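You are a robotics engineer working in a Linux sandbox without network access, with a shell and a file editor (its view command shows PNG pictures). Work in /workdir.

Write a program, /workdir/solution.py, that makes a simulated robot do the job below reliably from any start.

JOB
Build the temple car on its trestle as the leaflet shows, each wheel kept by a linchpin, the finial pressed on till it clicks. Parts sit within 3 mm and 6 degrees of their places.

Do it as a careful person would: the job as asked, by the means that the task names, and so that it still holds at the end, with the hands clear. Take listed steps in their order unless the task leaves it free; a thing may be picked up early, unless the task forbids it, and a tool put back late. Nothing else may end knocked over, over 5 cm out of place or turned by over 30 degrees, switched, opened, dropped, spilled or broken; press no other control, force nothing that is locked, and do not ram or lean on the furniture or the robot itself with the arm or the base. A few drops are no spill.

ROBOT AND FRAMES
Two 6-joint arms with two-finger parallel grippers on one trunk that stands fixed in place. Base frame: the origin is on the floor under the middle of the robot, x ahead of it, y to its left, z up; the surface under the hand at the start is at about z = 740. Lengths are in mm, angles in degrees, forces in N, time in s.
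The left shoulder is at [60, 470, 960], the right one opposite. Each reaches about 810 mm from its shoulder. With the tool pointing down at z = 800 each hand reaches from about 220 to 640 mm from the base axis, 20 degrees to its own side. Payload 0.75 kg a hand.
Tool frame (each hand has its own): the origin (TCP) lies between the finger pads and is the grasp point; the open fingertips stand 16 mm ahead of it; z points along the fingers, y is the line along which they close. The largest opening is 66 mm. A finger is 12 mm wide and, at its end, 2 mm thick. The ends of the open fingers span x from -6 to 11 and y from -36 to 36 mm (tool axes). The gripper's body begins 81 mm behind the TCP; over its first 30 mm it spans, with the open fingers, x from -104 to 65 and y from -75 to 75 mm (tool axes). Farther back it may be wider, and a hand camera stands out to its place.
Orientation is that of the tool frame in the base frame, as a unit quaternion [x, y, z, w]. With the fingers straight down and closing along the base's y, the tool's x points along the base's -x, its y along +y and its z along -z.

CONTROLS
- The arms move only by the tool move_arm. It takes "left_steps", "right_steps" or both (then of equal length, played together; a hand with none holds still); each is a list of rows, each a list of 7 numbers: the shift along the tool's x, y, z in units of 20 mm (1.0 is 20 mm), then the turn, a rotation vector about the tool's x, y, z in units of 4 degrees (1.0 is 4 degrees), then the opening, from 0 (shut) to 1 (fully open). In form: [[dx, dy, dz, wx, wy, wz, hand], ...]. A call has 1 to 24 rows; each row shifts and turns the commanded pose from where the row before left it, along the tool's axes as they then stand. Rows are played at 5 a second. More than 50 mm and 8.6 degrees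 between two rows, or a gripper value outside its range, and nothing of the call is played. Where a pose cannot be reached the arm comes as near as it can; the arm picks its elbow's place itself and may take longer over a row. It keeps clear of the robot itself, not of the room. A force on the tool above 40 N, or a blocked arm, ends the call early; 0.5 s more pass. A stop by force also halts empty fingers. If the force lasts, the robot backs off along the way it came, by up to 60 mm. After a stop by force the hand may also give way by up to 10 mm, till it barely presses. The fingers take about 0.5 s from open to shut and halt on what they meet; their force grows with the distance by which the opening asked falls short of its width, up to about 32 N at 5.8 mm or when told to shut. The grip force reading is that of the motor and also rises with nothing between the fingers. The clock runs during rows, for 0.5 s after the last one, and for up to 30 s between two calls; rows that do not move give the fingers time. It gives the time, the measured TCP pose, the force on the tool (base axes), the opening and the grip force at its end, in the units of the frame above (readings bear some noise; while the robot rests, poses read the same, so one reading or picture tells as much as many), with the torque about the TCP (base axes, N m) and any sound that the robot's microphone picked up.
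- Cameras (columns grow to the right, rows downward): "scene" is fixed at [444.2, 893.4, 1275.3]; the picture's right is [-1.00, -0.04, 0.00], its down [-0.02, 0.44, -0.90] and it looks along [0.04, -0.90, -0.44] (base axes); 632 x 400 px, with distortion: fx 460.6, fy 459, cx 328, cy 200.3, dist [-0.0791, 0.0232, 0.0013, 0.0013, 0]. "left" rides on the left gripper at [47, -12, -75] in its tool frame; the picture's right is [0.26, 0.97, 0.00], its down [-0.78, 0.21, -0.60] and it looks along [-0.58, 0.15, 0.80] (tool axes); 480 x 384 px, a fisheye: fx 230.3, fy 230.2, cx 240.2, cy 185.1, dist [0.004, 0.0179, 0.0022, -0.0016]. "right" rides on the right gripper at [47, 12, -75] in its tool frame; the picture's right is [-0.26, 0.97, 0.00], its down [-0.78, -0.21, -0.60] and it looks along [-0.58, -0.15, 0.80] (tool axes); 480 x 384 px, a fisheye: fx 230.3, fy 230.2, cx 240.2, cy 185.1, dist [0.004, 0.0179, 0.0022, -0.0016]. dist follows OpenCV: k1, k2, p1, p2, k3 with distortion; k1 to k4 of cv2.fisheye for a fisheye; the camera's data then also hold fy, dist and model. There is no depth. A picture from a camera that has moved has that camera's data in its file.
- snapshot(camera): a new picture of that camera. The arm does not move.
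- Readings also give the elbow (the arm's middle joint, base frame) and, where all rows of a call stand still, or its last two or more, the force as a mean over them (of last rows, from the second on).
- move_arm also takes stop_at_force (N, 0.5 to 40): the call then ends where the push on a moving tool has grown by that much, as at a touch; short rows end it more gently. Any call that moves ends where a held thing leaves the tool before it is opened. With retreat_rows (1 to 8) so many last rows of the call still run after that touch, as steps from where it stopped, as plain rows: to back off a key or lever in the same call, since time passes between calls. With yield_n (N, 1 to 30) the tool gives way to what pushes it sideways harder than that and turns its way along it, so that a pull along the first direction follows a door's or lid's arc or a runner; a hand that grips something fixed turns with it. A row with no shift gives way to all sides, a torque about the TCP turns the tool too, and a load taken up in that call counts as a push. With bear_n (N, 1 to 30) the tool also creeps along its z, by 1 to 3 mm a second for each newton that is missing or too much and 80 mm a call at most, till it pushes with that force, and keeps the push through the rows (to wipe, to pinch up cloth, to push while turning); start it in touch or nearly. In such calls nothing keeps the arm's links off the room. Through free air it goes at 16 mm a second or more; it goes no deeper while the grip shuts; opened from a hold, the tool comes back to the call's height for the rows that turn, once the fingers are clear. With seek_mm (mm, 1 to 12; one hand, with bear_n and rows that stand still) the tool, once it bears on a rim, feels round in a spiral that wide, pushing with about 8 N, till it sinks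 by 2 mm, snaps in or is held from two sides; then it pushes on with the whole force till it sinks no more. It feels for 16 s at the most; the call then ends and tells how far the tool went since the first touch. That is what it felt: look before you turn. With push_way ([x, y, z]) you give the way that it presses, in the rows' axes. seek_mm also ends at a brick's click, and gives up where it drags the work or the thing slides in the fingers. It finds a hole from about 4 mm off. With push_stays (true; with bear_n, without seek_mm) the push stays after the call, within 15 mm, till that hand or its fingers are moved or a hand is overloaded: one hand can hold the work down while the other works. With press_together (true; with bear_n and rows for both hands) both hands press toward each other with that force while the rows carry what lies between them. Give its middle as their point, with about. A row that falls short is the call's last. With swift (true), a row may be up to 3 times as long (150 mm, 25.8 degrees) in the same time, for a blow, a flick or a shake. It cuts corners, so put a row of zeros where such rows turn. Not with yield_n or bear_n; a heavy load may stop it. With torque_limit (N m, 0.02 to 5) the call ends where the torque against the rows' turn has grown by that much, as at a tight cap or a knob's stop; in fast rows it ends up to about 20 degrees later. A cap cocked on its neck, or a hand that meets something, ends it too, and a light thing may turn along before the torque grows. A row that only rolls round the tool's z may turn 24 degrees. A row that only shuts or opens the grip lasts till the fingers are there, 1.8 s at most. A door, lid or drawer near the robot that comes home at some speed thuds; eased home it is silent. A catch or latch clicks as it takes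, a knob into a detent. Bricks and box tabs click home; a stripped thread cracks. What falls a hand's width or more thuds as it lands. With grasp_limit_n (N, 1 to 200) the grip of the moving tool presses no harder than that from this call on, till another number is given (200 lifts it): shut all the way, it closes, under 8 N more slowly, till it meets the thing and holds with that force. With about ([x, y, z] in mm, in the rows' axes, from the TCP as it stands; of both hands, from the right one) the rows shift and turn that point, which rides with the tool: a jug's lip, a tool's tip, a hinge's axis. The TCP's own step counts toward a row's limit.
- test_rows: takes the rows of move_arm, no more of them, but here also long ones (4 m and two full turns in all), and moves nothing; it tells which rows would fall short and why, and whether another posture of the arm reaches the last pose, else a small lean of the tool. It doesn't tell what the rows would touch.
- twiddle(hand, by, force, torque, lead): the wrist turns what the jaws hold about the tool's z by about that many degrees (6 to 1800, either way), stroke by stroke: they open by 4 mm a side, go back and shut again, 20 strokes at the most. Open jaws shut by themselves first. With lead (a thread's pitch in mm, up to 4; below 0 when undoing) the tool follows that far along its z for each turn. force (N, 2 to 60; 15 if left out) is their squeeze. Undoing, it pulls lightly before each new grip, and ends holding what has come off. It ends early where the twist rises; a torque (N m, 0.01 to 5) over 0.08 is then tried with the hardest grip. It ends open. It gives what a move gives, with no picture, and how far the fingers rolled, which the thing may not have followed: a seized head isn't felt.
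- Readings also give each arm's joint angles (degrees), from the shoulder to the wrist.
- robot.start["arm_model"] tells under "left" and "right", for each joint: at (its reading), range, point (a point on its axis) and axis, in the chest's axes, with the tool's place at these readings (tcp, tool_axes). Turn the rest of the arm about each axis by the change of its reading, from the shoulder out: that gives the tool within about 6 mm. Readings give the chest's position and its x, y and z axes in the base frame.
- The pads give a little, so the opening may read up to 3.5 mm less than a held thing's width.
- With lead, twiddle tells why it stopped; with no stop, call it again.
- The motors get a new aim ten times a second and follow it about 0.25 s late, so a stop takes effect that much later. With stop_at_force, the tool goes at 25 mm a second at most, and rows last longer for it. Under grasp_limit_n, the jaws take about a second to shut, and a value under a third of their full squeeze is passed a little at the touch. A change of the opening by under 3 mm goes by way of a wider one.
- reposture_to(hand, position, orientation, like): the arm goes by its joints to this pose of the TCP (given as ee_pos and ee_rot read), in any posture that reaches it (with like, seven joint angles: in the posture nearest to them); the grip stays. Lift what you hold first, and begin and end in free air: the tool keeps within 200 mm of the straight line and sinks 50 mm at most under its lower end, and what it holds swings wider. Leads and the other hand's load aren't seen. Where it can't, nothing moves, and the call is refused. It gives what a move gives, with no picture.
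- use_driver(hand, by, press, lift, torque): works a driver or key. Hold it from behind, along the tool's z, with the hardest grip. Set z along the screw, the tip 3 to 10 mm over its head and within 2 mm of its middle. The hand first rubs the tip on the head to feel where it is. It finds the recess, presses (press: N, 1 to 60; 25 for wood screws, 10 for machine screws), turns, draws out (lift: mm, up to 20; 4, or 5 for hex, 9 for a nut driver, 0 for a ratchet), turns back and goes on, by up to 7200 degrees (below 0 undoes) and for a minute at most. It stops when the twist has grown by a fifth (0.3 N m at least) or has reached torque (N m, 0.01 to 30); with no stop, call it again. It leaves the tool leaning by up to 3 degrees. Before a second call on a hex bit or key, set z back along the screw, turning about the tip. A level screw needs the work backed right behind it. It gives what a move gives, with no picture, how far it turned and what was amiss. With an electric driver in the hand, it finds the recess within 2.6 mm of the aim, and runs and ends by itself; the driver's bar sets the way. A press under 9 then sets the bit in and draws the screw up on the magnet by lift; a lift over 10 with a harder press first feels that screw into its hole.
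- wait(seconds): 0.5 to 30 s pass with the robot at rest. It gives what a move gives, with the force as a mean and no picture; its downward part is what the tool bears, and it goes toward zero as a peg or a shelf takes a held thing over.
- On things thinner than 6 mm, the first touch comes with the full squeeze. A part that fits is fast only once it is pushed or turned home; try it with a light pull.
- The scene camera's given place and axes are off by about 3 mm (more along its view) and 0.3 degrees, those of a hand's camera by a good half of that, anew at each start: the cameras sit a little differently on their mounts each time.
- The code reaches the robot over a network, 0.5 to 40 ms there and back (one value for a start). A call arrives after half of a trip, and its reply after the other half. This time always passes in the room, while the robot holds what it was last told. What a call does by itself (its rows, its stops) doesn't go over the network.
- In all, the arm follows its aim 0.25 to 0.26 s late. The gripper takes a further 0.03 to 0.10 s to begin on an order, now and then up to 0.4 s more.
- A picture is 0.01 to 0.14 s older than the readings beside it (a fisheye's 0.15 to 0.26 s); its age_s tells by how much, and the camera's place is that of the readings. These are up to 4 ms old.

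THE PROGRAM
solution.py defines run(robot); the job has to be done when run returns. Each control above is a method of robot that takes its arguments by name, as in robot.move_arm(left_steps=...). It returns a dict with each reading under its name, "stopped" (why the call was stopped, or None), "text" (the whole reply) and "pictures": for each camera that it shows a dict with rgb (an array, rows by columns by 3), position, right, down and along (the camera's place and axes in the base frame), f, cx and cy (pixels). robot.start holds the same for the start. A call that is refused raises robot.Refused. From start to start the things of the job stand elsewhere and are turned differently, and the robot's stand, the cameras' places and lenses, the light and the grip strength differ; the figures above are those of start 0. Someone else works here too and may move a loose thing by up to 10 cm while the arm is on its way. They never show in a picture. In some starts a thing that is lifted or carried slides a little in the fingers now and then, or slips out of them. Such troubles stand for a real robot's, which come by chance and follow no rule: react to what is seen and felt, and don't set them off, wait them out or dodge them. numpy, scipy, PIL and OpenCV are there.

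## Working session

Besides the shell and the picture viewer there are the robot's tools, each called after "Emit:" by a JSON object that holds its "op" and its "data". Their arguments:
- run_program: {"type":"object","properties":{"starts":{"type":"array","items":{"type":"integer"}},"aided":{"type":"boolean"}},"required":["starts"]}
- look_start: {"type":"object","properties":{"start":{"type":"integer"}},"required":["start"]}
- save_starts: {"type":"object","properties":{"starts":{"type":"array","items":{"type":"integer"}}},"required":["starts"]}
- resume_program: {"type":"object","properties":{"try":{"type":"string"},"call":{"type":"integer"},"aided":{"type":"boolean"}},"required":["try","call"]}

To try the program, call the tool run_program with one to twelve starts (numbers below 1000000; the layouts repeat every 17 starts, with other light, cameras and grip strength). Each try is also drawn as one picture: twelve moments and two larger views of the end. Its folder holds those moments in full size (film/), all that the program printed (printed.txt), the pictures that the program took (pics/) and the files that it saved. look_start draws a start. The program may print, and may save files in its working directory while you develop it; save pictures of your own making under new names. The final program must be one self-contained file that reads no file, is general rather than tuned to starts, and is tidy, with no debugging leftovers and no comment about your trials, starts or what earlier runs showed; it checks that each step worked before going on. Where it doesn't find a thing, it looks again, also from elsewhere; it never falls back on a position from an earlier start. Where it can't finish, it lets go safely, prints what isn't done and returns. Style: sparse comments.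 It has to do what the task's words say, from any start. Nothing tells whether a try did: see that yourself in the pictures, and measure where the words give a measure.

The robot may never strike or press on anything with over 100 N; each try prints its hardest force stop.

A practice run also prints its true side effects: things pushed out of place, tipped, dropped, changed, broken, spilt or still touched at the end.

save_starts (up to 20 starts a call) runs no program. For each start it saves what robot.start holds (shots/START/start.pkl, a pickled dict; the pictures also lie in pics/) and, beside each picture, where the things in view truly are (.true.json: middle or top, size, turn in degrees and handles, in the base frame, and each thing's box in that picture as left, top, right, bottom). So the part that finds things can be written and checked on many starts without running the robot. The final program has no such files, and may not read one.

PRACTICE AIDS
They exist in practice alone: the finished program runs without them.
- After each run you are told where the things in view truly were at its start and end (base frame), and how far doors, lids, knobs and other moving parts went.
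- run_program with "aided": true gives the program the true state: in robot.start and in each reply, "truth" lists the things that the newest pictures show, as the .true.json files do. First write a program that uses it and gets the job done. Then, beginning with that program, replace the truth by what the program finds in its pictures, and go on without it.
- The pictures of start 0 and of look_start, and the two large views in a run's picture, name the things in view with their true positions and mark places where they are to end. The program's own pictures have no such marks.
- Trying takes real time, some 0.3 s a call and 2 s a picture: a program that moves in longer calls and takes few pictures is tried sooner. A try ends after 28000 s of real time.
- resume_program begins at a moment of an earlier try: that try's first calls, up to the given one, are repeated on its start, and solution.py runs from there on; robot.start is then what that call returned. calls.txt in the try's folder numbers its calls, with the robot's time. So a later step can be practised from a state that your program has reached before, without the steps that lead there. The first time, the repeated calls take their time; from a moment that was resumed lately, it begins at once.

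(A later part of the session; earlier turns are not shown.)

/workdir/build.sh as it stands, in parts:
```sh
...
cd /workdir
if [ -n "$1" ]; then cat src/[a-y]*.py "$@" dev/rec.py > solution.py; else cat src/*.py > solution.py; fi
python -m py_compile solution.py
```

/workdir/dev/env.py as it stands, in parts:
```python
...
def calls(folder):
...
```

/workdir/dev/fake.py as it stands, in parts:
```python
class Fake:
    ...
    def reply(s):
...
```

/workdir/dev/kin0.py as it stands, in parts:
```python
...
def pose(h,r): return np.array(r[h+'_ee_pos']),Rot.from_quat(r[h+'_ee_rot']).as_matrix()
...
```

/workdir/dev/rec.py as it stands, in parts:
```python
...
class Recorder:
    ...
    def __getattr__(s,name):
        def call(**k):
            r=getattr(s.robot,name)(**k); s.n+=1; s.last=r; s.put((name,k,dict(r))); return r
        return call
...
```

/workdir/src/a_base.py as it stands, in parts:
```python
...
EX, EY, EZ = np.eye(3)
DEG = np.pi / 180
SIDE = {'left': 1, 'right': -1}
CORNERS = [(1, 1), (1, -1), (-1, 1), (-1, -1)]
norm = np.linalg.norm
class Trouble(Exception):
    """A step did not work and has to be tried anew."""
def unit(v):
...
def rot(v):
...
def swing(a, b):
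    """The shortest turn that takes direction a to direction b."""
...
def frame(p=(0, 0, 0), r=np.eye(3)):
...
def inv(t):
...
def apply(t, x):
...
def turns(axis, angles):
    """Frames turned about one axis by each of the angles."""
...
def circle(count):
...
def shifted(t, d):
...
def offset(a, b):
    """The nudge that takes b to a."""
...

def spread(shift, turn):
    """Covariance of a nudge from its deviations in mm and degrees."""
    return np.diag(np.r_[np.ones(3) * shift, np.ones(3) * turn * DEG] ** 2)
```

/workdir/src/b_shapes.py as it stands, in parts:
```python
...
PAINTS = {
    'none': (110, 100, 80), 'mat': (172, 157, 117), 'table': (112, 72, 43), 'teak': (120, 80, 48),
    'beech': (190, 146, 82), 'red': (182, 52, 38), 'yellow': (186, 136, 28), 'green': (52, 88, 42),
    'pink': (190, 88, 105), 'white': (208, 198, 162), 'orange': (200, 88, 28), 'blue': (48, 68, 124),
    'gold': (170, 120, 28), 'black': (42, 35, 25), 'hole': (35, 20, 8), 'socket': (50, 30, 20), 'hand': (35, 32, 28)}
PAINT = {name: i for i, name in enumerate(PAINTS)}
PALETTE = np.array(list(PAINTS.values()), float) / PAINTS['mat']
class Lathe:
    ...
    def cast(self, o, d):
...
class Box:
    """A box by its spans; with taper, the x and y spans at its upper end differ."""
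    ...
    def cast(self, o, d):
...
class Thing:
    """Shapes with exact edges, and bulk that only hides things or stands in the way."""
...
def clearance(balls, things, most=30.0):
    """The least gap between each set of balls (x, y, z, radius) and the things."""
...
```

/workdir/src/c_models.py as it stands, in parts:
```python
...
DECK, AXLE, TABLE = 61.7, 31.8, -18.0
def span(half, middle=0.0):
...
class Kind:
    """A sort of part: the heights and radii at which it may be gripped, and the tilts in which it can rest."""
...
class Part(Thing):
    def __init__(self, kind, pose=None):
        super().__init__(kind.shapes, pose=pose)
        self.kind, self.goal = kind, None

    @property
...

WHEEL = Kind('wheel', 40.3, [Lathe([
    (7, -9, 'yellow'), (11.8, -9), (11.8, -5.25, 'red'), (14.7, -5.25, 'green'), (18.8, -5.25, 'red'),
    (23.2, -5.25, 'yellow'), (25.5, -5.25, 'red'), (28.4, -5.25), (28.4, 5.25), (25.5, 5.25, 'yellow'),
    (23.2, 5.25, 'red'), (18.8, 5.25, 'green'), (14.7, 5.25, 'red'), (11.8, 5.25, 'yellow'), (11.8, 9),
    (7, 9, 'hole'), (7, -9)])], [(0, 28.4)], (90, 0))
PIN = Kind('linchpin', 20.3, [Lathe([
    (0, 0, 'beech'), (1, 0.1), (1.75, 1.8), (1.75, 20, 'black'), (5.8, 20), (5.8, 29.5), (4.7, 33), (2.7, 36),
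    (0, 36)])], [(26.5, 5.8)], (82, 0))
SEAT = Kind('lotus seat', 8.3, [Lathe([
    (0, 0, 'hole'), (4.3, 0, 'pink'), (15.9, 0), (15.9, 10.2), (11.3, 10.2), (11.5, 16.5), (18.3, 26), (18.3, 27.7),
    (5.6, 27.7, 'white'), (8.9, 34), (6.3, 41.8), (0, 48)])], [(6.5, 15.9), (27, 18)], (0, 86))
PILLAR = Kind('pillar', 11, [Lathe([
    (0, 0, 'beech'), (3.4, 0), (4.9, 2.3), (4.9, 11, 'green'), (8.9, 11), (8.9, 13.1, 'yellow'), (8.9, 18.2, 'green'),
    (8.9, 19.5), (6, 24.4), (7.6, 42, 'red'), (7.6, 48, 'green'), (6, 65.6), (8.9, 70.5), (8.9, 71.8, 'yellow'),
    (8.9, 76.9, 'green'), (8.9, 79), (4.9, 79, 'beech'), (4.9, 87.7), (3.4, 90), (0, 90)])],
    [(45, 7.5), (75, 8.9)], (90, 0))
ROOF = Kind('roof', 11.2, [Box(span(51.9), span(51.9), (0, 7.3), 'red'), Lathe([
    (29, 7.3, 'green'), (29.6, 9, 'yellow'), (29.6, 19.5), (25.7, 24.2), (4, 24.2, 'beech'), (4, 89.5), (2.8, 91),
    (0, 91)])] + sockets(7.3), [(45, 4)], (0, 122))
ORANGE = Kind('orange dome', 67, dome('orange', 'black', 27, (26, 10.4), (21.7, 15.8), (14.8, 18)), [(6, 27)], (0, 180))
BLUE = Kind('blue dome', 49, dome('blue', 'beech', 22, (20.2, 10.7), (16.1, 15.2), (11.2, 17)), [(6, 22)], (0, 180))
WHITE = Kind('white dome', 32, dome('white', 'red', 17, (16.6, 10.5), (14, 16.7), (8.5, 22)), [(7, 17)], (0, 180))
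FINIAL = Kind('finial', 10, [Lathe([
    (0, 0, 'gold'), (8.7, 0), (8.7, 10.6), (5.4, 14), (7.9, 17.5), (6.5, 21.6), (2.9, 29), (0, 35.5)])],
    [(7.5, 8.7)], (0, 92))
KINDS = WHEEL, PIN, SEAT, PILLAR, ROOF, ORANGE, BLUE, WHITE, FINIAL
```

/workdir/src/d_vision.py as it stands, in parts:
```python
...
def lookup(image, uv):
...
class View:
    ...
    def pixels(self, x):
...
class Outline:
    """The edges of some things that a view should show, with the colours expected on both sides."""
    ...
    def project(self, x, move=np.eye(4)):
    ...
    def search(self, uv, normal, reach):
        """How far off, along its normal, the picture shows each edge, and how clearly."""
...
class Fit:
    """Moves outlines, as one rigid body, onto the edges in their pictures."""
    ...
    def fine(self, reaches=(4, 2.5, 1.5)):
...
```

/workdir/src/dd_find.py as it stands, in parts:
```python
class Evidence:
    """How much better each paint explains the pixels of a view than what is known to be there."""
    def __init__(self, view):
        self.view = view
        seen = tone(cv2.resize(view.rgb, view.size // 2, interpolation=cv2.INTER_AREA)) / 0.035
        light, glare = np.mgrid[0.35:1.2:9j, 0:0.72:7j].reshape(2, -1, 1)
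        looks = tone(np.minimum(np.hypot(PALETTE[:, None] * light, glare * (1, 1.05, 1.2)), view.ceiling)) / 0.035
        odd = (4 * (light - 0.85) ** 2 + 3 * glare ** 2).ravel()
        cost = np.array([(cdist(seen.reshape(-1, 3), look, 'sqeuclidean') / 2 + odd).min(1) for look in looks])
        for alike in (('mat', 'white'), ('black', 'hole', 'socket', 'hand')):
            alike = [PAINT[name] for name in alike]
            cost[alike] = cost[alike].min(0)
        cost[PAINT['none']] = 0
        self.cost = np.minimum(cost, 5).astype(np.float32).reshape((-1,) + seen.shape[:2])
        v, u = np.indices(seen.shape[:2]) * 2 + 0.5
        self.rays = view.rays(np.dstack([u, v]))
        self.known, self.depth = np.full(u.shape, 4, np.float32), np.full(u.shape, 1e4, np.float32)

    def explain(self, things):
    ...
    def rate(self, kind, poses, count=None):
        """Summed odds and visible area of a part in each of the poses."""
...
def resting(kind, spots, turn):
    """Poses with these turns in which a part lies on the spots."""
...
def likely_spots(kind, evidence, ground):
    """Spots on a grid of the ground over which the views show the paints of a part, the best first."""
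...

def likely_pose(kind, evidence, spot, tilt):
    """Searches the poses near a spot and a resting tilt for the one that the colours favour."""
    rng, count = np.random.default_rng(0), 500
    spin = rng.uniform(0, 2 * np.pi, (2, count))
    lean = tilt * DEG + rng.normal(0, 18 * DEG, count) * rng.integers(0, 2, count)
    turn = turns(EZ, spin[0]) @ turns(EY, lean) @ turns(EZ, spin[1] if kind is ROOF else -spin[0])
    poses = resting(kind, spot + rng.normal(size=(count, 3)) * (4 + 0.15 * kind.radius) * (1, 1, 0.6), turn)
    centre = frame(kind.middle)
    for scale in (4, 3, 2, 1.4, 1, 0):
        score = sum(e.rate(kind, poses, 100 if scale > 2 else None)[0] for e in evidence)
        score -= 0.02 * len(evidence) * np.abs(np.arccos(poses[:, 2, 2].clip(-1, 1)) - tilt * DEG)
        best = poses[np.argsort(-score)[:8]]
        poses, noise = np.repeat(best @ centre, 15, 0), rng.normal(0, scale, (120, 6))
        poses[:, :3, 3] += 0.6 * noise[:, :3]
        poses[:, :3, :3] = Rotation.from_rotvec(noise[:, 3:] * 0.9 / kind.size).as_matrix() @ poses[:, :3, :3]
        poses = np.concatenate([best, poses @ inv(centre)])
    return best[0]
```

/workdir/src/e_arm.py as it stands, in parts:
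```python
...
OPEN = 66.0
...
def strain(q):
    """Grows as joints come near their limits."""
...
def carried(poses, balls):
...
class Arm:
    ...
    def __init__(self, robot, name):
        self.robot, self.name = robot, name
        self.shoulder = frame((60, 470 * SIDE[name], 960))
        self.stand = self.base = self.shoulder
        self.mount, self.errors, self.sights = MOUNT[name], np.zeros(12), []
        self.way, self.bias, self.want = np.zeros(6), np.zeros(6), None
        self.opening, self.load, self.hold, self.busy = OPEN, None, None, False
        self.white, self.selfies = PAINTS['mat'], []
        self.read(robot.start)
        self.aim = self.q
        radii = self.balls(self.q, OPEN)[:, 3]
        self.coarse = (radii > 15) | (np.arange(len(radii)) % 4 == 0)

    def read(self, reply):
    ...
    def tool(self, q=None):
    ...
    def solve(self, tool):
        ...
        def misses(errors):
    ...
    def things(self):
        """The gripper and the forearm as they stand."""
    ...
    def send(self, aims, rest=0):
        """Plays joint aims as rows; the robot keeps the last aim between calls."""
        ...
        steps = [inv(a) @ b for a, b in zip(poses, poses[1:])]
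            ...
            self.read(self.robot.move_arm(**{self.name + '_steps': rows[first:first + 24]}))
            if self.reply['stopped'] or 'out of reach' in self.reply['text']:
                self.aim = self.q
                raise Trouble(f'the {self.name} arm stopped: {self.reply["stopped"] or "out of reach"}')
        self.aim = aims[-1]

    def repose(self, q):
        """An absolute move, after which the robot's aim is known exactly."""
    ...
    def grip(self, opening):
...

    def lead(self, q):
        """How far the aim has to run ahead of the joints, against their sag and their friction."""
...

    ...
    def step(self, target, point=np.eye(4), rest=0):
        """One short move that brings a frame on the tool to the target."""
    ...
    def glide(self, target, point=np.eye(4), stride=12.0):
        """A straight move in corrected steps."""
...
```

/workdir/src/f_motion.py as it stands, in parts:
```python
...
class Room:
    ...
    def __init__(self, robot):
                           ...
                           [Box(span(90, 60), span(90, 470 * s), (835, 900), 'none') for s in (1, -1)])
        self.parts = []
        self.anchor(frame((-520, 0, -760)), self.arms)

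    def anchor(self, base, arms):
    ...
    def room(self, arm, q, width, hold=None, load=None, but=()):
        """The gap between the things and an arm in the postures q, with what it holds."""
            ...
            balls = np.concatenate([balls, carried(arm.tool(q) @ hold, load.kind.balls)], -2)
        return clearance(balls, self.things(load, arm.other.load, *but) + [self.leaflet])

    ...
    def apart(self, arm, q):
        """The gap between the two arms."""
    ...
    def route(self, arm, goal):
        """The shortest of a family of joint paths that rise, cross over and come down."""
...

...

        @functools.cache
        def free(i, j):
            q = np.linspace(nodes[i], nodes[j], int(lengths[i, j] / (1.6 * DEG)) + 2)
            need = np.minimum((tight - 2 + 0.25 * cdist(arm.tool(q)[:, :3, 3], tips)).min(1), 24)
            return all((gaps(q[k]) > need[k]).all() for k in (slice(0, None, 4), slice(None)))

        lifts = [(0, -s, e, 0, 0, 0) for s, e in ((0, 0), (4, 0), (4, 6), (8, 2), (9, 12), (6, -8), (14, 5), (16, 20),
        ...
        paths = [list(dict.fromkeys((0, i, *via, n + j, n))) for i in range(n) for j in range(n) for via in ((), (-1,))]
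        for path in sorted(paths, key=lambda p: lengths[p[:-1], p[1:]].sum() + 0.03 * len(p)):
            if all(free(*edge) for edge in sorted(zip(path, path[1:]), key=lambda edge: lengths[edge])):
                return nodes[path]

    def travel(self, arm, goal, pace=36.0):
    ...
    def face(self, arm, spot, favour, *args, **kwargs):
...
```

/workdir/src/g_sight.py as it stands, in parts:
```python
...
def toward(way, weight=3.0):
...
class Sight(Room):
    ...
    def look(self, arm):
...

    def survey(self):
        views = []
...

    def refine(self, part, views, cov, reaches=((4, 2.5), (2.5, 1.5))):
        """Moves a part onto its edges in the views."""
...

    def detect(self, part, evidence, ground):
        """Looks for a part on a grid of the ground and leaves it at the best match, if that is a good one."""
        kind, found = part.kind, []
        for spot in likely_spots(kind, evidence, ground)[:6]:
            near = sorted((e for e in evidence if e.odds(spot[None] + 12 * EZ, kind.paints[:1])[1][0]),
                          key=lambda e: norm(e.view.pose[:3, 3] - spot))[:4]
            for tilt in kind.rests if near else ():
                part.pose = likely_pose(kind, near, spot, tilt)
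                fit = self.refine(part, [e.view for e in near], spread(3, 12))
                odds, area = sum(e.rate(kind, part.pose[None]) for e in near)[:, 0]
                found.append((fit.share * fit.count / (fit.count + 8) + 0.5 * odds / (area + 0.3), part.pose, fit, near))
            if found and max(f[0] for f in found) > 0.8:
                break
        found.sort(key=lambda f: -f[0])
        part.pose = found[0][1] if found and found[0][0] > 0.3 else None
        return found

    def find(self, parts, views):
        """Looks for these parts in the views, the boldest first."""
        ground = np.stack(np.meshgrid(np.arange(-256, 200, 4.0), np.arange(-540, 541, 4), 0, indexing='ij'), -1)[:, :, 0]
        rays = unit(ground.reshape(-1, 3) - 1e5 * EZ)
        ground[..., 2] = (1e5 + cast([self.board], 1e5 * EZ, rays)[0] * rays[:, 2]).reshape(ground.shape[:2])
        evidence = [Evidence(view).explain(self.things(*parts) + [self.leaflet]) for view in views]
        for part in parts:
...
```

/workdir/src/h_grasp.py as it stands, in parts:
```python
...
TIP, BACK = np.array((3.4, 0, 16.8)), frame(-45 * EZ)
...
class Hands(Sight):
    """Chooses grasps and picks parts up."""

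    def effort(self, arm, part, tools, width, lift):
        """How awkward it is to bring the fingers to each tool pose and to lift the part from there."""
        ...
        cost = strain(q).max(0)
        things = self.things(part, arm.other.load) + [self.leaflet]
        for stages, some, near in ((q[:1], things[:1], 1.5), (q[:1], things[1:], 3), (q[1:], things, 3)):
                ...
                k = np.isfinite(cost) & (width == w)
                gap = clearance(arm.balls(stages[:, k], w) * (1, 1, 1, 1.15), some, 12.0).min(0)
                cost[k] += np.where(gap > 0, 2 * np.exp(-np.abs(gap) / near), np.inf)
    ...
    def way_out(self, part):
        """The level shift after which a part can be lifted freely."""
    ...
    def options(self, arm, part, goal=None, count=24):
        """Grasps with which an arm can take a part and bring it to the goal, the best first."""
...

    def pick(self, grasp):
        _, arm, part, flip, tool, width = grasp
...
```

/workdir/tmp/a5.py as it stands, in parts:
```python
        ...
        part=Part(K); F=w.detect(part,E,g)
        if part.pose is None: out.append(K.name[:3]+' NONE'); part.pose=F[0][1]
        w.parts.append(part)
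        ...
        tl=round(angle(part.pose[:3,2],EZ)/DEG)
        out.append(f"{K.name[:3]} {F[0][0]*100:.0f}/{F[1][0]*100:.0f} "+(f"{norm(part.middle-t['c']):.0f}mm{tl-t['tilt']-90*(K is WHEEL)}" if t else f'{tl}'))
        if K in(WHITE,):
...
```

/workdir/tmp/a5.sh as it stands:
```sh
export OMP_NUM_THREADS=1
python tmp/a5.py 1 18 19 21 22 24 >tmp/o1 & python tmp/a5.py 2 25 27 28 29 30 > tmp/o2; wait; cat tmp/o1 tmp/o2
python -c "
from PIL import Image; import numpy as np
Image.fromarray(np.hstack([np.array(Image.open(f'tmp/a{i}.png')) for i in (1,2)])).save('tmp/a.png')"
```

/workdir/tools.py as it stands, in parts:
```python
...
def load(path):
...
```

View /workdir/tmp/a.png

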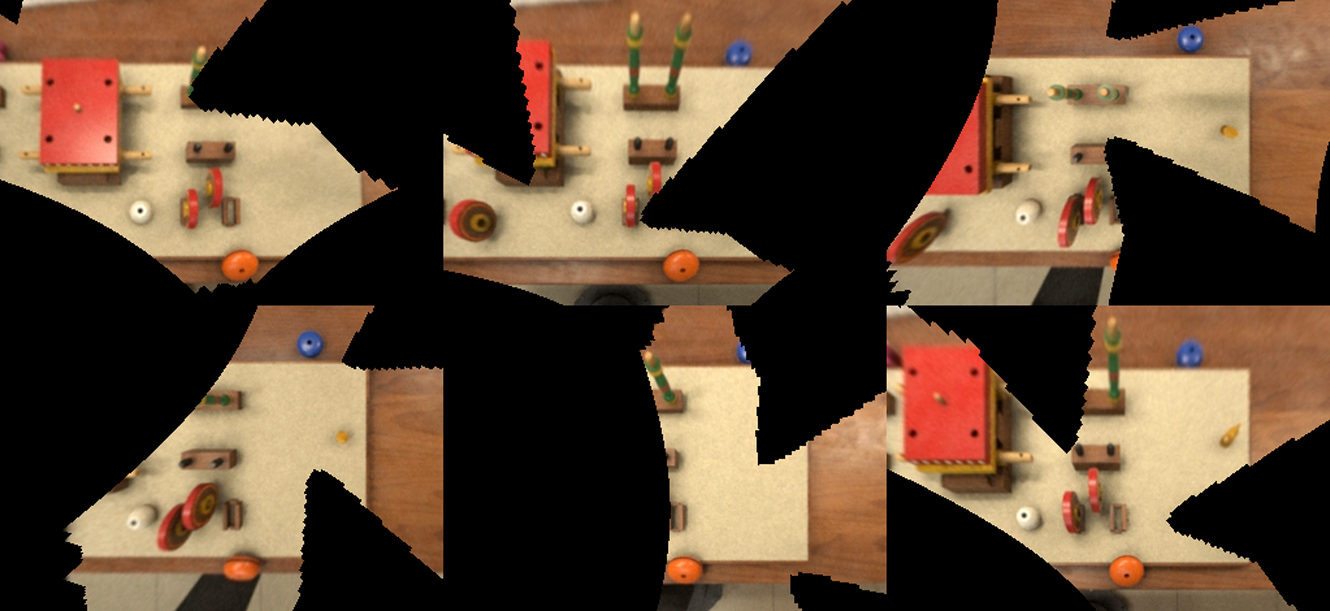

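```bash
cd /workdir && python - <<'E'
s=open('src/dd_find.py').read()
s=s.replace('''        for alike in (('mat', 'white'), ('black', 'hole', 'socket', 'hand')):
            alike = [PAINT[name] for name in alike]
            cost[alike] = cost[alike].min(0)
''','''        ring = np.uint8(np.rint(np.hypot(*np.mgrid[-4:5, -4:5])) == 4)
        pit = np.clip(1.5 * (cv2.erode(seen[..., 0], ring) - seen[..., 0] - 1), 0, 4).ravel()
        pale, dark = [PAINT['mat'], PAINT['white']], PALETTE.max(1) < 0.3
        cost[pale], cost[dark] = np.maximum(cost[pale].min(0), pit), np.minimum(cost[dark].min(0), 5 - 1.2 * pit)
''')
a=s.index("def likely_pose")
s=s[:a]+'''def likely_pose(kind, evidence, spot, tilt, leaning):
    """Searches the poses near a spot and a resting tilt for the one that the colours favour."""
    rng, count = np.random.default_rng(0), 500
    free = np.array([1, 1, 0.15, 0, 0, 1]).clip(leaning)
    spin = rng.uniform(0, 2 * np.pi, (2, count))
    turn = turns(EZ, spin[0]) @ turns(EY, tilt * DEG + leaning * rng.normal(0, 30 * DEG, count))
    spots = spot + rng.normal(size=(count, 3)) * (4 + 0.15 * kind.size) * free[:3]
    poses, centre = resting(kind, spots, turn @ turns(EZ, spin[1] if kind is ROOF else -spin[0])), frame(kind.middle)
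    for scale in (4, 3, 2, 1.4, 1, 0):
        score = sum(e.rate(kind, poses, 100 if scale > 2 else None)[0] for e in evidence)
        best = poses[np.argsort(-score)[:8]]
        poses, noise = np.repeat(best @ centre, 15, 0), rng.normal(0, scale, (120, 6)) * free
        poses[:, :3, 3] += 0.6 * noise[:, :3]
        poses[:, :3, :3] = Rotation.from_rotvec(noise[:, 3:] * 1.2 / kind.size).as_matrix() @ poses[:, :3, :3]
        poses = np.concatenate([best, poses @ inv(centre)])
    return best[0]


'''
open('src/dd_find.py','w').write(s)
s=open('src/g_sight.py').read()
a=s.index("    def detect"); b=s.index("    def find(")
s=s[:a]+'''    def detect(self, part, evidence, ground):
        """Looks for a part on a grid of the ground and leaves it at the best match, if that is a good one."""
        kind, found = part.kind, [(0.25, None)]
        for spot in likely_spots(kind, evidence, ground)[:6]:
            near = sorted((e for e in evidence if e.odds(spot[None] + 12 * EZ, kind.paints[:1])[1][0]),
                          key=lambda e: norm(e.view.pose[:3, 3] - spot))[:5]
            levels = ground[norm((ground - spot)[..., :2], axis=2) < kind.size, 2].round()
            guesses = [(z, False) for z in np.unique(levels) if (levels == z).mean() > 0.15]
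            for (z, leaning), tilt in itertools.product(guesses + [(levels.mean(), True)], kind.rests if near else ()):
                part.pose = likely_pose(kind, near, np.r_[spot[:2], z], tilt, leaning)
                cov = spread(3, 12) if leaning else spread((3, 3, 0.4), (0.7, 0.7, 12))
                fit = self.refine(part, [e.view for e in near], cov)
                odds, area = sum(e.rate(kind, part.pose[None]) for e in near)[:, 0]
                gap = clearance(carried(part.pose[None], kind.balls), self.things(part), 12.0)[0]
                odd = 0.02 * abs(gap) + 0.05 * leaning + 0.04 * (part.pose[2, 2] < -0.5)
                found.append((fit.share * fit.count / (fit.count + 8) + 0.5 * odds / (area + 0.3) - odd, part.pose, fit, near))
            if max(f[0] for f in found) > 0.55:
                break
        found.sort(key=lambda f: -f[0])
        part.score, part.pose = found[0][:2]
        return found

'''+s[b:]
open('src/g_sight.py','w').write(s)
s=open('tmp/a5.py').read()
s=s.replace("part.pose=F[0][1]","F=F[1:]; part.pose=F[0][1]").replace("/{F[1][0]*100:.0f}","/{max([f[0] for f in F if f[1] is not None and f[1][:3,2]@part.pose[:3,2]<0 and K is not WHEEL]+[0])*100:.0f}")
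open('tmp/a5.py','w').write(s)
E
sh tmp/a5.sh | cut -c1-230
```

```text
18 roo 89/11 0mm0|ora 93/76 1mm0|blu 111/93 1mm0|lot 49/24 5mm-14|whe 56/0 1mm0|whe 62/0 1mm0|whe 58/0 2mm0|whe 47/0 0mm0|fin 109/63 0|whi 96/70 0 21
19 roo 92/19 1mm1|ora 126/96 0mm0|blu 121/95 1mm0|lot 88/20 2mm0|whe 58/0 2mm0|whe 57/0 1mm1|whe 52/0 1mm0|whe 77/0 1mm-1|fin 124/49 0|whi 89/47 0 28
21 roo 75/0 1mm0|ora 96/75 2mm0|blu 119/86 1mm0|lot 73/0 0mm0|whe 60/0 0mm0|whe 54/0 2mm0|whe 51/0 1mm1|whe 46/0 1mm-1|fin 121/61 0|whi 86/55 0 29
22 roo 94/0 1mm1|ora 123/98 2mm0|blu 81/66 1mm-1|lot 101/0 1mm0|whe 49/0 1mm0|whe 60/0 0mm-1|whe 48/0 1mm0|whe NONE|whe 23/0 70mm27|fin 126/61 0|whi 101/51 0 33
24 roo 97/8 0mm0|ora 113/84 0mm0|blu 99/41 1mm-1|lot 70/7 1mm0|whe 60/0 0mm0|whe 62/0 0mm0|whe 44/0 0mm0|whe 38/0 1mm0|fin 126/79 0|whi 78/53 0 23
25 roo 98/4 1mm1|ora 108/83 3mm0|blu 102/88 2mm0|lot 100/0 1mm0|whe 50/0 1mm0|whe 48/0 1mm0|whe 40/0 0mm-1|whe 30/0 1mm0|fin 87/42 0|whi 104/62 0 32
27 roo 83/0 1mm1|ora 70/41 1mm1|blu 87/3 1mm-1|lot 89/0 0mm0|whe 55/0 1mm0|whe 71/0 0mm0|whe 70/0 0mm1|whe 54/0 0mm0|fin 130/57 0|whi 82/49 0mm0 28
28 roo 87/7 1mm0|ora 79/60 2mm-10|blu 101/87 0mm0|lot 66/23 1mm-1|whe 50/0 1mm2|whe 42/0 2mm0|whe 70/0 10mm0|whe 39/0 0mm0|fin 124/50 0|whi 42/28 0 30
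29 roo 81/11 2mm0|ora 133/102 1mm0|blu 89/14 3mm0|lot 96/0 0mm0|whe 68/0 1mm0|whe 71/0 0mm1|whe 84/0 1mm0|whe 53/0 0mm0|fin 115/42 0|whi 107/67 50 19
30 roo 88/0 1mm1|ora 120/86 0mm0|blu 121/96 1mm0|lot 102/37 2mm0|whe 69/0 0mm0|whe 67/0 1mm-1|whe 54/0 0mm0|whe 52/0 1mm0|fin 129/57 0|whi 72/50 180 26
```

```bash
cd /workdir && cat > tmp/c4.py <<'E'
__name__='x'; exec(open('tmp/b1.py').read())
L=calls('runs/014_start27')
class R: start=[r for n,k,r in L if n=='move_arm'][-1]
w=Hands(R); w.anchor(frame((-514,-48,-758)),w.arms)
w.parts=[Part([K for K in KINDS if K.name==n][0],p) for n,p in pickle.load(open(f'tmp/parts27.pkl','rb'))]
a=w.arms[0]; print([x.q/DEG for x in w.arms],[x.tool()[:3,3] for x in w.arms])
for g in w.options(a,w.parts[8])[:3]:
    a.width=g.width+16; q=a.solve(g.part.pose@g.tool@BACK); print(g.cost,q/DEG,w.room(a,q[None],a.width),w.apart(a,q),w.route(a,q))
print([ (n,list(k)[0]) for n,k,r in L[-6:]])
E
python tmp/c4.py
```

```text
[array([-10.02,  -0.74,  95.03,   0.1 ,  60.21,  -0.29]), array([ 9.93, -0.04, 94.88,  0.12, 60.36, -0.33])] [array([-19.8, 345.6, 300. ]), array([ -18.6, -441.4,  295.4])]
0.6317747693462645 [ -28.29   33.77   88.03   40.44   64.33 -108.04] [16.87] 519.2766059593122 None
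0.63315994074377 [  5.39  30.7   93.55 -42.68  58.08 104.32] [16.87] 683.927703940029 None
0.6335245380953097 [-22.74  32.01  85.63  26.86  62.71 -95.04] [11.81] 555.6159852893965 None
[('move_arm', 'right_steps'), ('move_arm', 'right_steps'), ('move_arm', 'right_steps'), ('move_arm', 'right_steps'), ('snapshot', 'camera'), ('move_arm', 'right_steps')]
```

```bash
cd /workdir && cat >> tmp/c4.py <<'E'
g=w.options(a,w.parts[8])[0]; q=a.solve(g.part.pose@g.tool@BACK)
print(w.room(a,a.q[None],a.width))
for s,e in((4,0),(8,2),(9,12),(14,5),(14,-12),(24,12)):
    Q=np.linspace(q,q+np.array((0,-s,e,0,0,0))*DEG,8); print(w.room(a,Q,a.width),a.tool(Q[-1])[:3,3]-a.tool(q)[:3,3])
E
python tmp/c4.py | tail -7
```

```text
[30.]
[16.87 16.23 15.66 15.14 15.24 16.66 19.12 22.31] [ 5.37 -2.89 33.21]
[16.87 16.6  16.5  18.79 23.57 29.48 30.   30.  ] [-0.12  0.07 56.53]
[16.87 13.62 13.06 15.54 19.96 25.7  30.   30.  ] [-47.2  25.4  18.2]
[16.87 16.63 20.38 29.65 30.   30.   30.   30.  ] [-10.4    5.6   89.92]
[16.87 15.4  30.   30.   30.   30.   30.   30.  ] [ 49.04 -26.39 190.64]
[16.87 16.24 29.   30.   30.   30.   30.   30.  ] [-40.24  21.65 129.54]
```

```bash
cd /workdir && python - <<'E'
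s=open('src/f_motion.py').read()
s=s.replace('''        def free(i, j):
            q = np.linspace(nodes[i], nodes[j], int(lengths[i, j] / (1.6 * DEG)) + 2)
            need = np.minimum((tight - 2 + 0.25 * cdist(arm.tool(q)[:, :3, 3], tips)).min(1), 24)
            return all((gaps(q[k]) > need[k]).all() for k in (slice(0, None, 4), slice(None)))
''','''        def free(i, j, margin):
            q = np.linspace(nodes[i], nodes[j], int(lengths[i, j] / (1.6 * DEG)) + 2)
            need = np.minimum(tight - 2, 0.5 * margin) + margin / 120 * cdist(arm.tool(q)[:, :3, 3], tips)
            return all((gaps(q[k]) > need[k].min(1).clip(None, margin)).all() for k in np.s_[::4, :])
''')
s=s.replace('''        for path in sorted(paths, key=lambda p: lengths[p[:-1], p[1:]].sum() + 0.03 * len(p)):
            if all(free(*edge) for edge''','''        paths.sort(key=lambda p: lengths[p[:-1], p[1:]].sum() + 0.03 * len(p))
        for margin, path in itertools.product((24, 10), paths):
            if all(free(*edge, margin) for edge''')
s=s.replace("        self.parts = []\n","        self.parts, self.fences = [], [self.leaflet, Thing([], [Box(span(260), span(460), (0, 100), 'none')])]\n")
s=s.replace("self.things(load, arm.other.load, *but) + [self.leaflet])","self.things(load, arm.other.load, *but) + self.fences)")
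open('src/f_motion.py','w').write(s)

s=open('src/c_models.py').read()
s=s.replace("(82, 0))","(82,))")
s=s.replace("        self.kind, self.goal = kind, None\n","        self.kind, self.goal, self.score, self.last = kind, None, 1.0, None\n")
a=s.index("KINDS = ")
s=s[:a]+'''KINDS = WHEEL, PIN, SEAT, PILLAR, ROOF, ORANGE, BLUE, WHITE, FINIAL

RACKS = [(kind, frame((x, y * s, 3))) for kind, x, ys in ((PIN, -35, (160, 205)), (PILLAR, 55, (155, 210)))
         for y in ys for s in (1, -1)]
STEPS = ([(WHEEL, frame((48 * a, 62.7 * b, AXLE), swing(EZ, b * EY))) for a, b in CORNERS] +
         [(PIN, frame((48 * a, 82 * b, AXLE - 14))) for a, b in CORNERS] + [(SEAT, frame(DECK * EZ))] +
         [(PILLAR, frame((38 * a, 38 * b, DECK - 11))) for a, b in CORNERS] +
         [(kind, frame((DECK + 68 + z) * EZ))
          for kind, z in ((ROOF, 0), (ORANGE, 24), (BLUE, 42), (WHITE, 59), (FINIAL, 81))])


'''
s=s.replace("Kind('linchpin', 20.3","Kind('linchpin', 20").replace("Kind('wheel', 40.3","Kind('wheel', 40").replace("Kind('roof', 11.2","Kind('roof', 11")
open('src/c_models.py','w').write(s)

s=open('src/g_sight.py').read()
a=s.index("    def survey"); b=s.index("    def detect")
s=s[:a]+'''    def survey(self, turn=0.0):
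        views = []
        for arm in self.arms:
            for spot, way in (((-150, 50, 0), (-0.3, 1, 3)), ((90, 130, 0), (0, 1, 2)), ((50, 320, 0), (0.3, 0.3, 2)),
                              ((-130, 300, 0), (0.5, 0.5, 2)), ((-120, 190, 0), (-1, 0.6, 2))):
                mirror = np.array((1, SIDE[arm.name], 1))
                if self.face(arm, spot * mirror, toward(rot(turn * EZ) @ way * mirror, 6), (290,)):
                    views.append(self.look(arm))
        return views

    def refine(self, part, views, cov, pivot=None, rough=False):
        """Moves a part onto its edges in the views."""
        start, scene = part.pose, self.things(part) + [part, self.leaflet]
        pivot, nudge = part.middle if pivot is None else pivot, np.zeros(6)
        for reaches in [()] * rough + [(4, 2.5), (2.5, 1.5)]:
            outlines = [Outline(view, [part], scene + view.hands, 2) for view in views]
            for outline in outlines:
                outline.x = apply(start @ inv(part.pose), outline.x)
            fit = Fit(outlines, pivot, cov, nudge)
            nudge = (fit.fine(reaches) if reaches else fit.rough()).nudge
            part.pose = fit.move @ start
        return fit

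'''+s[b:]
a=s.index("    def find(")
s=s[:a]+'''    def find(self, parts, views, near=None):
        """Looks for parts in the views, on the board and the table or else on the car."""
        x, y = np.arange(-256, 200, 4.0), np.arange(-540, 541, 4.0)
        if near is not None:
            x, y = (a[np.abs(a - np.clip(b, a[0], a[-1])) < 150] for a, b in zip((x, y), near))
        grid = np.stack(np.meshgrid(x, y, 0, indexing='ij'), -1)[:, :, 0]
        rays = unit(grid.reshape(-1, 3) - 1e5 * EZ)
        evidence = [Evidence(view).explain(self.things(*parts) + [self.leaflet]) for view in views]
        for part in parts:
            for below in [self.board], [self.board, self.car]:
                heights = 1e5 + cast(below, 1e5 * EZ, rays)[0] * rays[:, 2]
                self.detect(part, evidence, grid + heights.reshape(len(x), -1, 1) * EZ)
                if part.pose is not None:
                    evidence = [e.explain([part]) for e in evidence]
                    break
            note('found', part.kind.name, part.score, part.pose is not None and (part.middle, part.pose[:3, 2]))

    def study(self, part, views=()):
        """Looks closely, from two sides, at the place where a part was last seen."""
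        spot = part.last = part.last if part.pose is None else part.middle
        arm = min(self.arms, key=lambda arm: norm(arm.base[:3, 3] - spot))
        views, way = list(views), unit((arm.base[:3, 3] - spot) * (1, 1, 0))
        marks = spot + 12 * np.array([(a, b, 0.5) for a, b in CORNERS])
        for turn in (0.9, -0.9):
            if self.face(arm, spot, toward(rot(turn * EZ) @ way + 1.2 * EZ, 5), (220, 270), marks, (part,)):
                views.append(self.look(arm))
        self.find([part], views, spot)

    def take_stock(self):
        """Finds all loose parts, and looks again from elsewhere for those that it misses."""
        for turn in (0, 2, 4):
            views = self.survey(turn + len(self.arms[0].sights) * (len(self.fences) == 1))
            self.fences = [self.leaflet]
            for part in self.parts:
                if part.pose is not None and part.goal is None and self.refine(part, views, spread(0.5, 1)).share < 0.3:
                    part.pose = None
            self.find([part for part in self.parts if part.pose is None], views)
            for part in self.parts:
                if part.pose is not None and part.score < 0.5:
                    self.study(part)
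            if all(part.pose is not None for part in self.parts):
                return


'''
open('src/g_sight.py','w').write(s)

s=open('src/a_base.py').read()
s=s.replace('''def spread(shift, turn):
    """Covariance of a nudge from its deviations in mm and degrees."""
    return np.diag(np.r_[np.ones(3) * shift, np.ones(3) * turn * DEG] ** 2)
''','''def spread(shift, turn, axes=np.eye(4)):
    """Covariance of a nudge from its deviations in mm and degrees along the axes of a frame."""
    root = np.kron(np.eye(2), axes[:3, :3]) * np.r_[np.ones(3) * shift, np.ones(3) * turn * DEG]
    return root @ root.T
''')
open('src/a_base.py','w').write(s)

s=open('src/e_arm.py').read()
s=s.replace('''            if self.reply['stopped'] or 'out of reach' in self.reply['text']:
                self.aim = self.q
                raise Trouble(f'the {self.name} arm stopped: {self.reply["stopped"] or "out of reach"}')
''','''            stopped, text = self.reply['stopped'], self.reply['text']
            self.clicked |= 'click' in text
            if stopped or 'out of reach' in text:
                self.way, self.bias = np.zeros(6), np.zeros(6)
                self.repose(self.q + self.lead(self.q))
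                raise Trouble(f'the {self.name} arm stopped: {stopped or "out of reach"}')
''')
s=s.replace("self.white, self.selfies = PAINTS['mat'], []","self.white, self.selfies, self.clicked = PAINTS['mat'], [], False")
s=s.replace('''    def lead(self, q):''','''    def relax(self):
        """Aims at where the arm is, so that it presses on nothing."""
        self.way, self.bias, self.miss, self.want = np.zeros(6), np.zeros(6), np.zeros(6), self.q
        self.send(np.linspace(self.aim, self.q + self.lead(self.q), 3)[1:])

    def lead(self, q):''')
open('src/e_arm.py','w').write(s)

s=open('src/h_grasp.py').read()
s=s.replace("things = self.things(part, arm.other.load) + [self.leaflet]","things = self.things(part) + self.fences")
a=s.index("    def pick")
s=s[:a]+'''    def standoff(self, arm, tool):
        """A pose back along the fingers from which the open hand can travel freely."""
        poses = np.array([tool @ frame(-far * EZ) for far in (45, 60, 75)])
        q = arm.solve(poses)
        good = np.isfinite(strain(q))
        if not good.any():
            raise Trouble(f'the {arm.name} arm has no room to draw back')
        gaps = np.minimum(self.room(arm, q[good], arm.width), self.apart(arm, q[good]) - 15)
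        return poses[good][gaps.clip(None, 14).argmax()]

    def close_on(self, arm, part, tool, width):
        arm.glide(part.pose @ tool @ frame(-12 * EZ))
        arm.glide(part.pose @ tool, stride=4)
        for _ in range(3):
            if norm(arm.miss[:3]) > 1.5:
                arm.step(part.pose @ tool)
        arm.grip(width + 1.5)
        arm.grip(0)
        note('gripped', width, arm.width, arm.miss[:3])
        if not -4.5 < arm.width - width < 2.5:
            raise Trouble(f'the fingers missed the {part.kind.name}')
        hold = inv(arm.tool()) @ part.pose
        arm.load, arm.hold, arm.girth = part, shifted(hold, -apply(hold @ tool, TIP) * EY), arm.width

    def pick(self, grasp):
        _, arm, part, flip, tool, width = grasp
        part.pose = part.pose @ flip
        arm.opening = arm.width = min(width + 16, OPEN)
        self.travel(arm, arm.solve(self.standoff(arm, part.pose @ tool)))
        before, view = part.pose, self.look(arm)
        fit = self.refine(part, [view], spread((2, 2, 0.3), (1, 1, 3)))
        note('before grasp', part.kind.name, offset(part.pose, before) / np.repeat((1, DEG), 3), fit.share, fit.count)
        if fit.share < 0.4 or norm(offset(part.pose, before) * np.repeat((1, 30), 3)) > 4:
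            self.study(part, [view])
            raise Trouble(f'the {part.kind.name} was not where it had been seen')
        part.score = 0
        self.close_on(arm, part, tool, width)
        shift = self.way_out(part)
        if shift.any():
            arm.glide(shifted(arm.tool(), 3 * EZ))
            arm.glide(shifted(arm.tool(arm.want), shift), stride=8)
        arm.glide(shifted(arm.tool(arm.want), 35 * EZ))

    def let_go(self, arm):
        arm.relax()
        arm.grip(arm.width + 10)
        arm.load, arm.busy = None, False
        arm.glide(arm.tool() @ frame(-10 * EZ), stride=5)
        arm.glide(self.standoff(arm, arm.tool(arm.want) @ frame(10 * EZ)), stride=18)


'''
open('src/h_grasp.py','w').write(s)
E
cat > src/i_fit.py <<'E'
# ---------------------------------------------------------------- putting on

class Fitter(Hands):
    """Brings a held part to its place."""

    def aim_at(self, arm, goal, lift):
        """The goal, spun about its axis as suits the arm best."""
        part = arm.load
        goals = goal @ turns(EZ, circle(4 if part.kind is ROOF else 72))
        width = np.full(len(goals), min(arm.width + 10, OPEN))
        cost = self.effort(arm, part, goals @ inv(arm.hold), width, lift, 1.5)
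        cost += 0.1 * np.nan_to_num(norm(arm.solve(goals @ inv(arm.hold)) - arm.q, axis=1))
        if cost.min() == np.inf:
            raise Trouble(f'the {part.kind.name} cannot be placed as it is held')
        return goals[cost.argmin()]

    def close_up(self, arm, kind, goal):
        """A view that is true to what the part goes onto, and in which the hands hide no more than they do."""
        view = self.look(arm)
        below = {ROOF: PILLAR, ORANGE: ROOF, BLUE: ROOF, WHITE: ROOF, FINIAL: ROOF}.get(kind)
        mouth = apply(goal, (kind.low + kind.depth) * EZ)
        outline = Outline(view, [p for p in self.parts if p.kind is below] or [self.car],
                          self.things() + view.hands + [self.leaflet], 2)
        outline.bold /= 1 + (norm(outline.x - mouth, axis=1) / (15 + kind.radius)) ** 4
        fit = Fit([outline], mouth, spread(1.0 if below else 0.5, 0.01)).fine((3, 2, 1.5))
        view.pose, view.usable = inv(fit.move) @ view.pose, view.lens
        note('  close up', arm.name, view.share, fit.nudge[:3], fit.share, fit.count, view.pose[:3, 3] - mouth)
        return view

    def observe(self, arm, part, goal):
        """Brings the other hand's camera to see the place from another side."""
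        mouth = apply(goal, (part.kind.low + part.kind.depth + 5) * EZ)
        own = unit((arm.tool() @ arm.mount)[:3, 3] - mouth)
        marks = mouth + np.array([(4 * a, 4 * b, z) for a, b in CORNERS for z in (-3, 9)]) @ goal[:3, :3].T
        arm.busy, arm.other.opening = True, OPEN
        return self.face(arm.other, mouth, lambda ways: 3 * (ways @ own) ** 2 + 2 * (ways @ goal[:3, 2]) ** 2,
                         (170, 210, 260, 330), marks, (part,))

    def measure_hold(self, arm, views):
        part, tool, found = arm.load, arm.tool(), []
        pad = apply(tool, TIP - 6 * EZ)
        for turn, rough in ((0, False), (0, True), (15, True), (-15, True), (35, True), (-35, True)):
            part.pose = frame(pad, rot(turn * DEG * tool[:3, 1])) @ frame(-pad) @ tool @ arm.hold
            cov = spread((4, 1, 4), (3, 8, 3), tool) if rough else spread((1, 0.5, 1), (1.5, 3, 1.5), tool)
            fit = self.refine(part, views, cov, pad, rough)
            found.append((fit.share - 0.04 * rough, part.pose))
            if rough and max(share for share, _ in found) > 0.55:
                break
        share, pose = max(found, key=lambda f: f[0])
        change = offset(pose, tool @ arm.hold)
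        note('  hold', [round(f[0], 2) for f in found], change / np.repeat((1, DEG), 3), np.sqrt(np.diag(fit.cov))[:3])
        if share > 0.25:
            arm.hold = inv(tool) @ pose
        part.pose = tool @ arm.hold
        sketch(self, views, part)
        return change

    def insert(self, arm, goal, depth, push=5.0):
        """Feeds the held part in, step by step, until it is home or goes no farther; gives the way left."""
        def height():
            return (inv(goal) @ arm.load.pose)[2, 3]

        level, free, trail = height(), arm.bias.copy(), []
        leeway = np.r_[2.5 + (push - 2.5) * np.abs(goal[:3, 2]), np.full(3, DEG)]
        floor = 0 if arm.load.kind is WHEEL else -1.5
        while height() > floor + 0.7 and (len(trail) < 6 or trail[-5] - trail[-1] > 0.6):
            stride = 5 if 7 < height() < depth - 4 else 2
            level = max(min(level, max(level - stride, height() - stride - 1.5)), floor)
            arm.step(goal @ frame(level * EZ), arm.hold)
            if height() > depth + 1:
                free = arm.bias.copy()
            arm.bias = np.clip(arm.bias, free - leeway, free + leeway)
            trail.append(height())
            note('   in', round(level, 1), (inv(goal) @ arm.load.pose)[:3, 3], arm.miss[3:] / DEG, arm.bias[:3], arm.reply[arm.name + '_force'])
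            if height() < 1.5 and level <= floor and trail[-2:][0] - trail[-1] < 0.3:
                break
        return height()

    def press(self, arm, goal):
        """Presses ever harder, and straight, till the finial clicks."""
        for _ in range(40):
            if arm.clicked or norm(arm.reply[arm.name + '_force']) > 32:
                break
            arm.step(goal @ frame(((inv(goal) @ arm.load.pose)[2, 3] - 4) * EZ), arm.hold)
            note('   press', (inv(goal) @ arm.load.pose)[:3, 3], arm.miss[3:] / DEG, arm.bias[:3], arm.reply[arm.name + '_force'], arm.width)
        note('   clicked', arm.clicked, arm.reply['text'][-300:])
        return arm.clicked

    def put_on(self, arm, place):
        part, kind = arm.load, arm.load.kind
        goal = self.aim_at(arm, place, place[:3, 2] * (kind.depth + 20))
        self.travel(arm, arm.solve(goal @ frame((kind.depth + 20) * EZ) @ inv(arm.hold)), 28)
        arm.glide(goal @ frame((kind.depth + 12) * EZ), arm.hold, 4)
        eyes = [arm] + [arm.other] * self.observe(arm, part, goal)
        arm.clicked = False
        for attempt in range(5):
            change = self.measure_hold(arm, [self.close_up(eye, kind, goal) for eye in eyes])
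            if kind is not ROOF:
                goal = frame(goal[:3, 3], swing(part.pose[:3, 2], goal[:3, 2]) @ part.pose[:3, :3])
            if norm(change * np.repeat((1, 40), 3)) < 4:
                arm.glide(goal @ frame((kind.depth + 8) * EZ), arm.hold, 2)
                left = self.insert(arm, goal, kind.depth)
                if self.press(arm, goal) if kind is FINIAL and left < kind.depth - 2 else left < 2:
                    break
            arm.relax()
            arm.glide(goal @ frame((kind.depth + 17) * EZ), arm.hold, 6)
            arm.glide(goal @ frame((kind.depth + 12) * EZ), arm.hold, 3)
        else:
            raise Trouble(f'the {kind.name} would not go on')
        self.let_go(arm)
        part.pose = goal
        views = [self.close_up(eye, kind, goal) for eye in eyes]
        fit = self.refine(part, views, spread(1.5, 3))
        note('placed', kind.name, offset(part.pose, goal) / np.repeat((1, DEG), 3), fit.share)
        sketch(self, views, part)
        part.goal = goal


E
python - <<'E'
s=open('/workdir/src/h_grasp.py').read()
s=s.replace("def effort(self, arm, part, tools, width, lift):","def effort(self, arm, part, tools, width, lift, give=0.0):").replace("some, 12.0).min(0)","some, 12.0).min(0) + give")
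open('/workdir/src/h_grasp.py','w').write(s)
E
cat > dev/note.py <<'E'
def _fmt(x):
    if isinstance(x,(float,np.floating)): return f'{x:.2f}'
    if isinstance(x,np.ndarray) and x.ndim==1: return '['+' '.join(f'{v:.1f}' for v in x)+']'
    if isinstance(x,(list,tuple)): return '('+' '.join(map(_fmt,x))+')'
    return str(x)
COUNT=[0]; SK=[]
def note(*a): print(COUNT[0],*map(_fmt,a))
def sketch(w,views,part,n=200):
    row=[]
    for v in (list(views)*2)[:2]:
        im=cv2.resize(v.raw,None,fx=3,fy=3,interpolation=cv2.INTER_CUBIC)
        for th,cols in(([part],((0,255,255),(255,0,255))),([w.car]+[p for p in w.parts if p.goal is not None and p.kind in(ROOF,PILLAR) and p is not part],((0,255,0),(0,0,255)))):
            o=Outline(v,th,w.things()+v.hands+[w.leaflet],2.5)
            if not len(o.x): continue
            uv,nm=o.project(o.x); miss,cl=o.search(uv,nm,1.5)
            for a,m,c in zip(uv,miss,cl): cv2.circle(im,tuple((((a+.5)*3-.5)*8).astype(int).tolist()),4,cols[not(c>.3 and abs(m)<1)],-1,cv2.LINE_AA,3)
        X=part.middle-part.pose[:3,2]*7; z=X-v.pose[:3,3]; x=unit(np.cross(z,EZ)); y=unit(np.cross(z,x)); g=np.linspace(-1,1,n)*(0.85*part.kind.size+18)
        t=lookup(im,(v.pixels(X+g[None,:,None]*x+g[:,None,None]*y)+.5)*3-.5).copy(); cv2.putText(t,str(COUNT[0]),(2,12),0,.45,(255,255,255)); row.append(t)
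    SK.append(np.hstack(row)); k=(len(SK)-1)//24; T=SK[24*k:]; T=T+[0*T[0]]*(-len(T)%4)
    cv2.imwrite(SKPATH+f'sketch{k}.png',np.vstack([np.hstack(T[i:i+4]) for i in range(0,len(T),4)])[...,::-1])
SKPATH=''
E
sed -i 's/s.n+=1; s.last=r;/s.n+=1; COUNT[0]=s.n; s.last=r;/' dev/rec.py; sed -i 's#"$@" dev/rec.py#"$@" dev/note.py dev/rec.py#' build.sh
echo "exec(open('/workdir/dev/note.py').read()); SKPATH='/workdir/tmp/'" >> dev/env.py; sed -i 's/^            s.n+=1$/            s.n+=1; COUNT[0]=s.n/' dev/env.py
```

```text
(no output)
```

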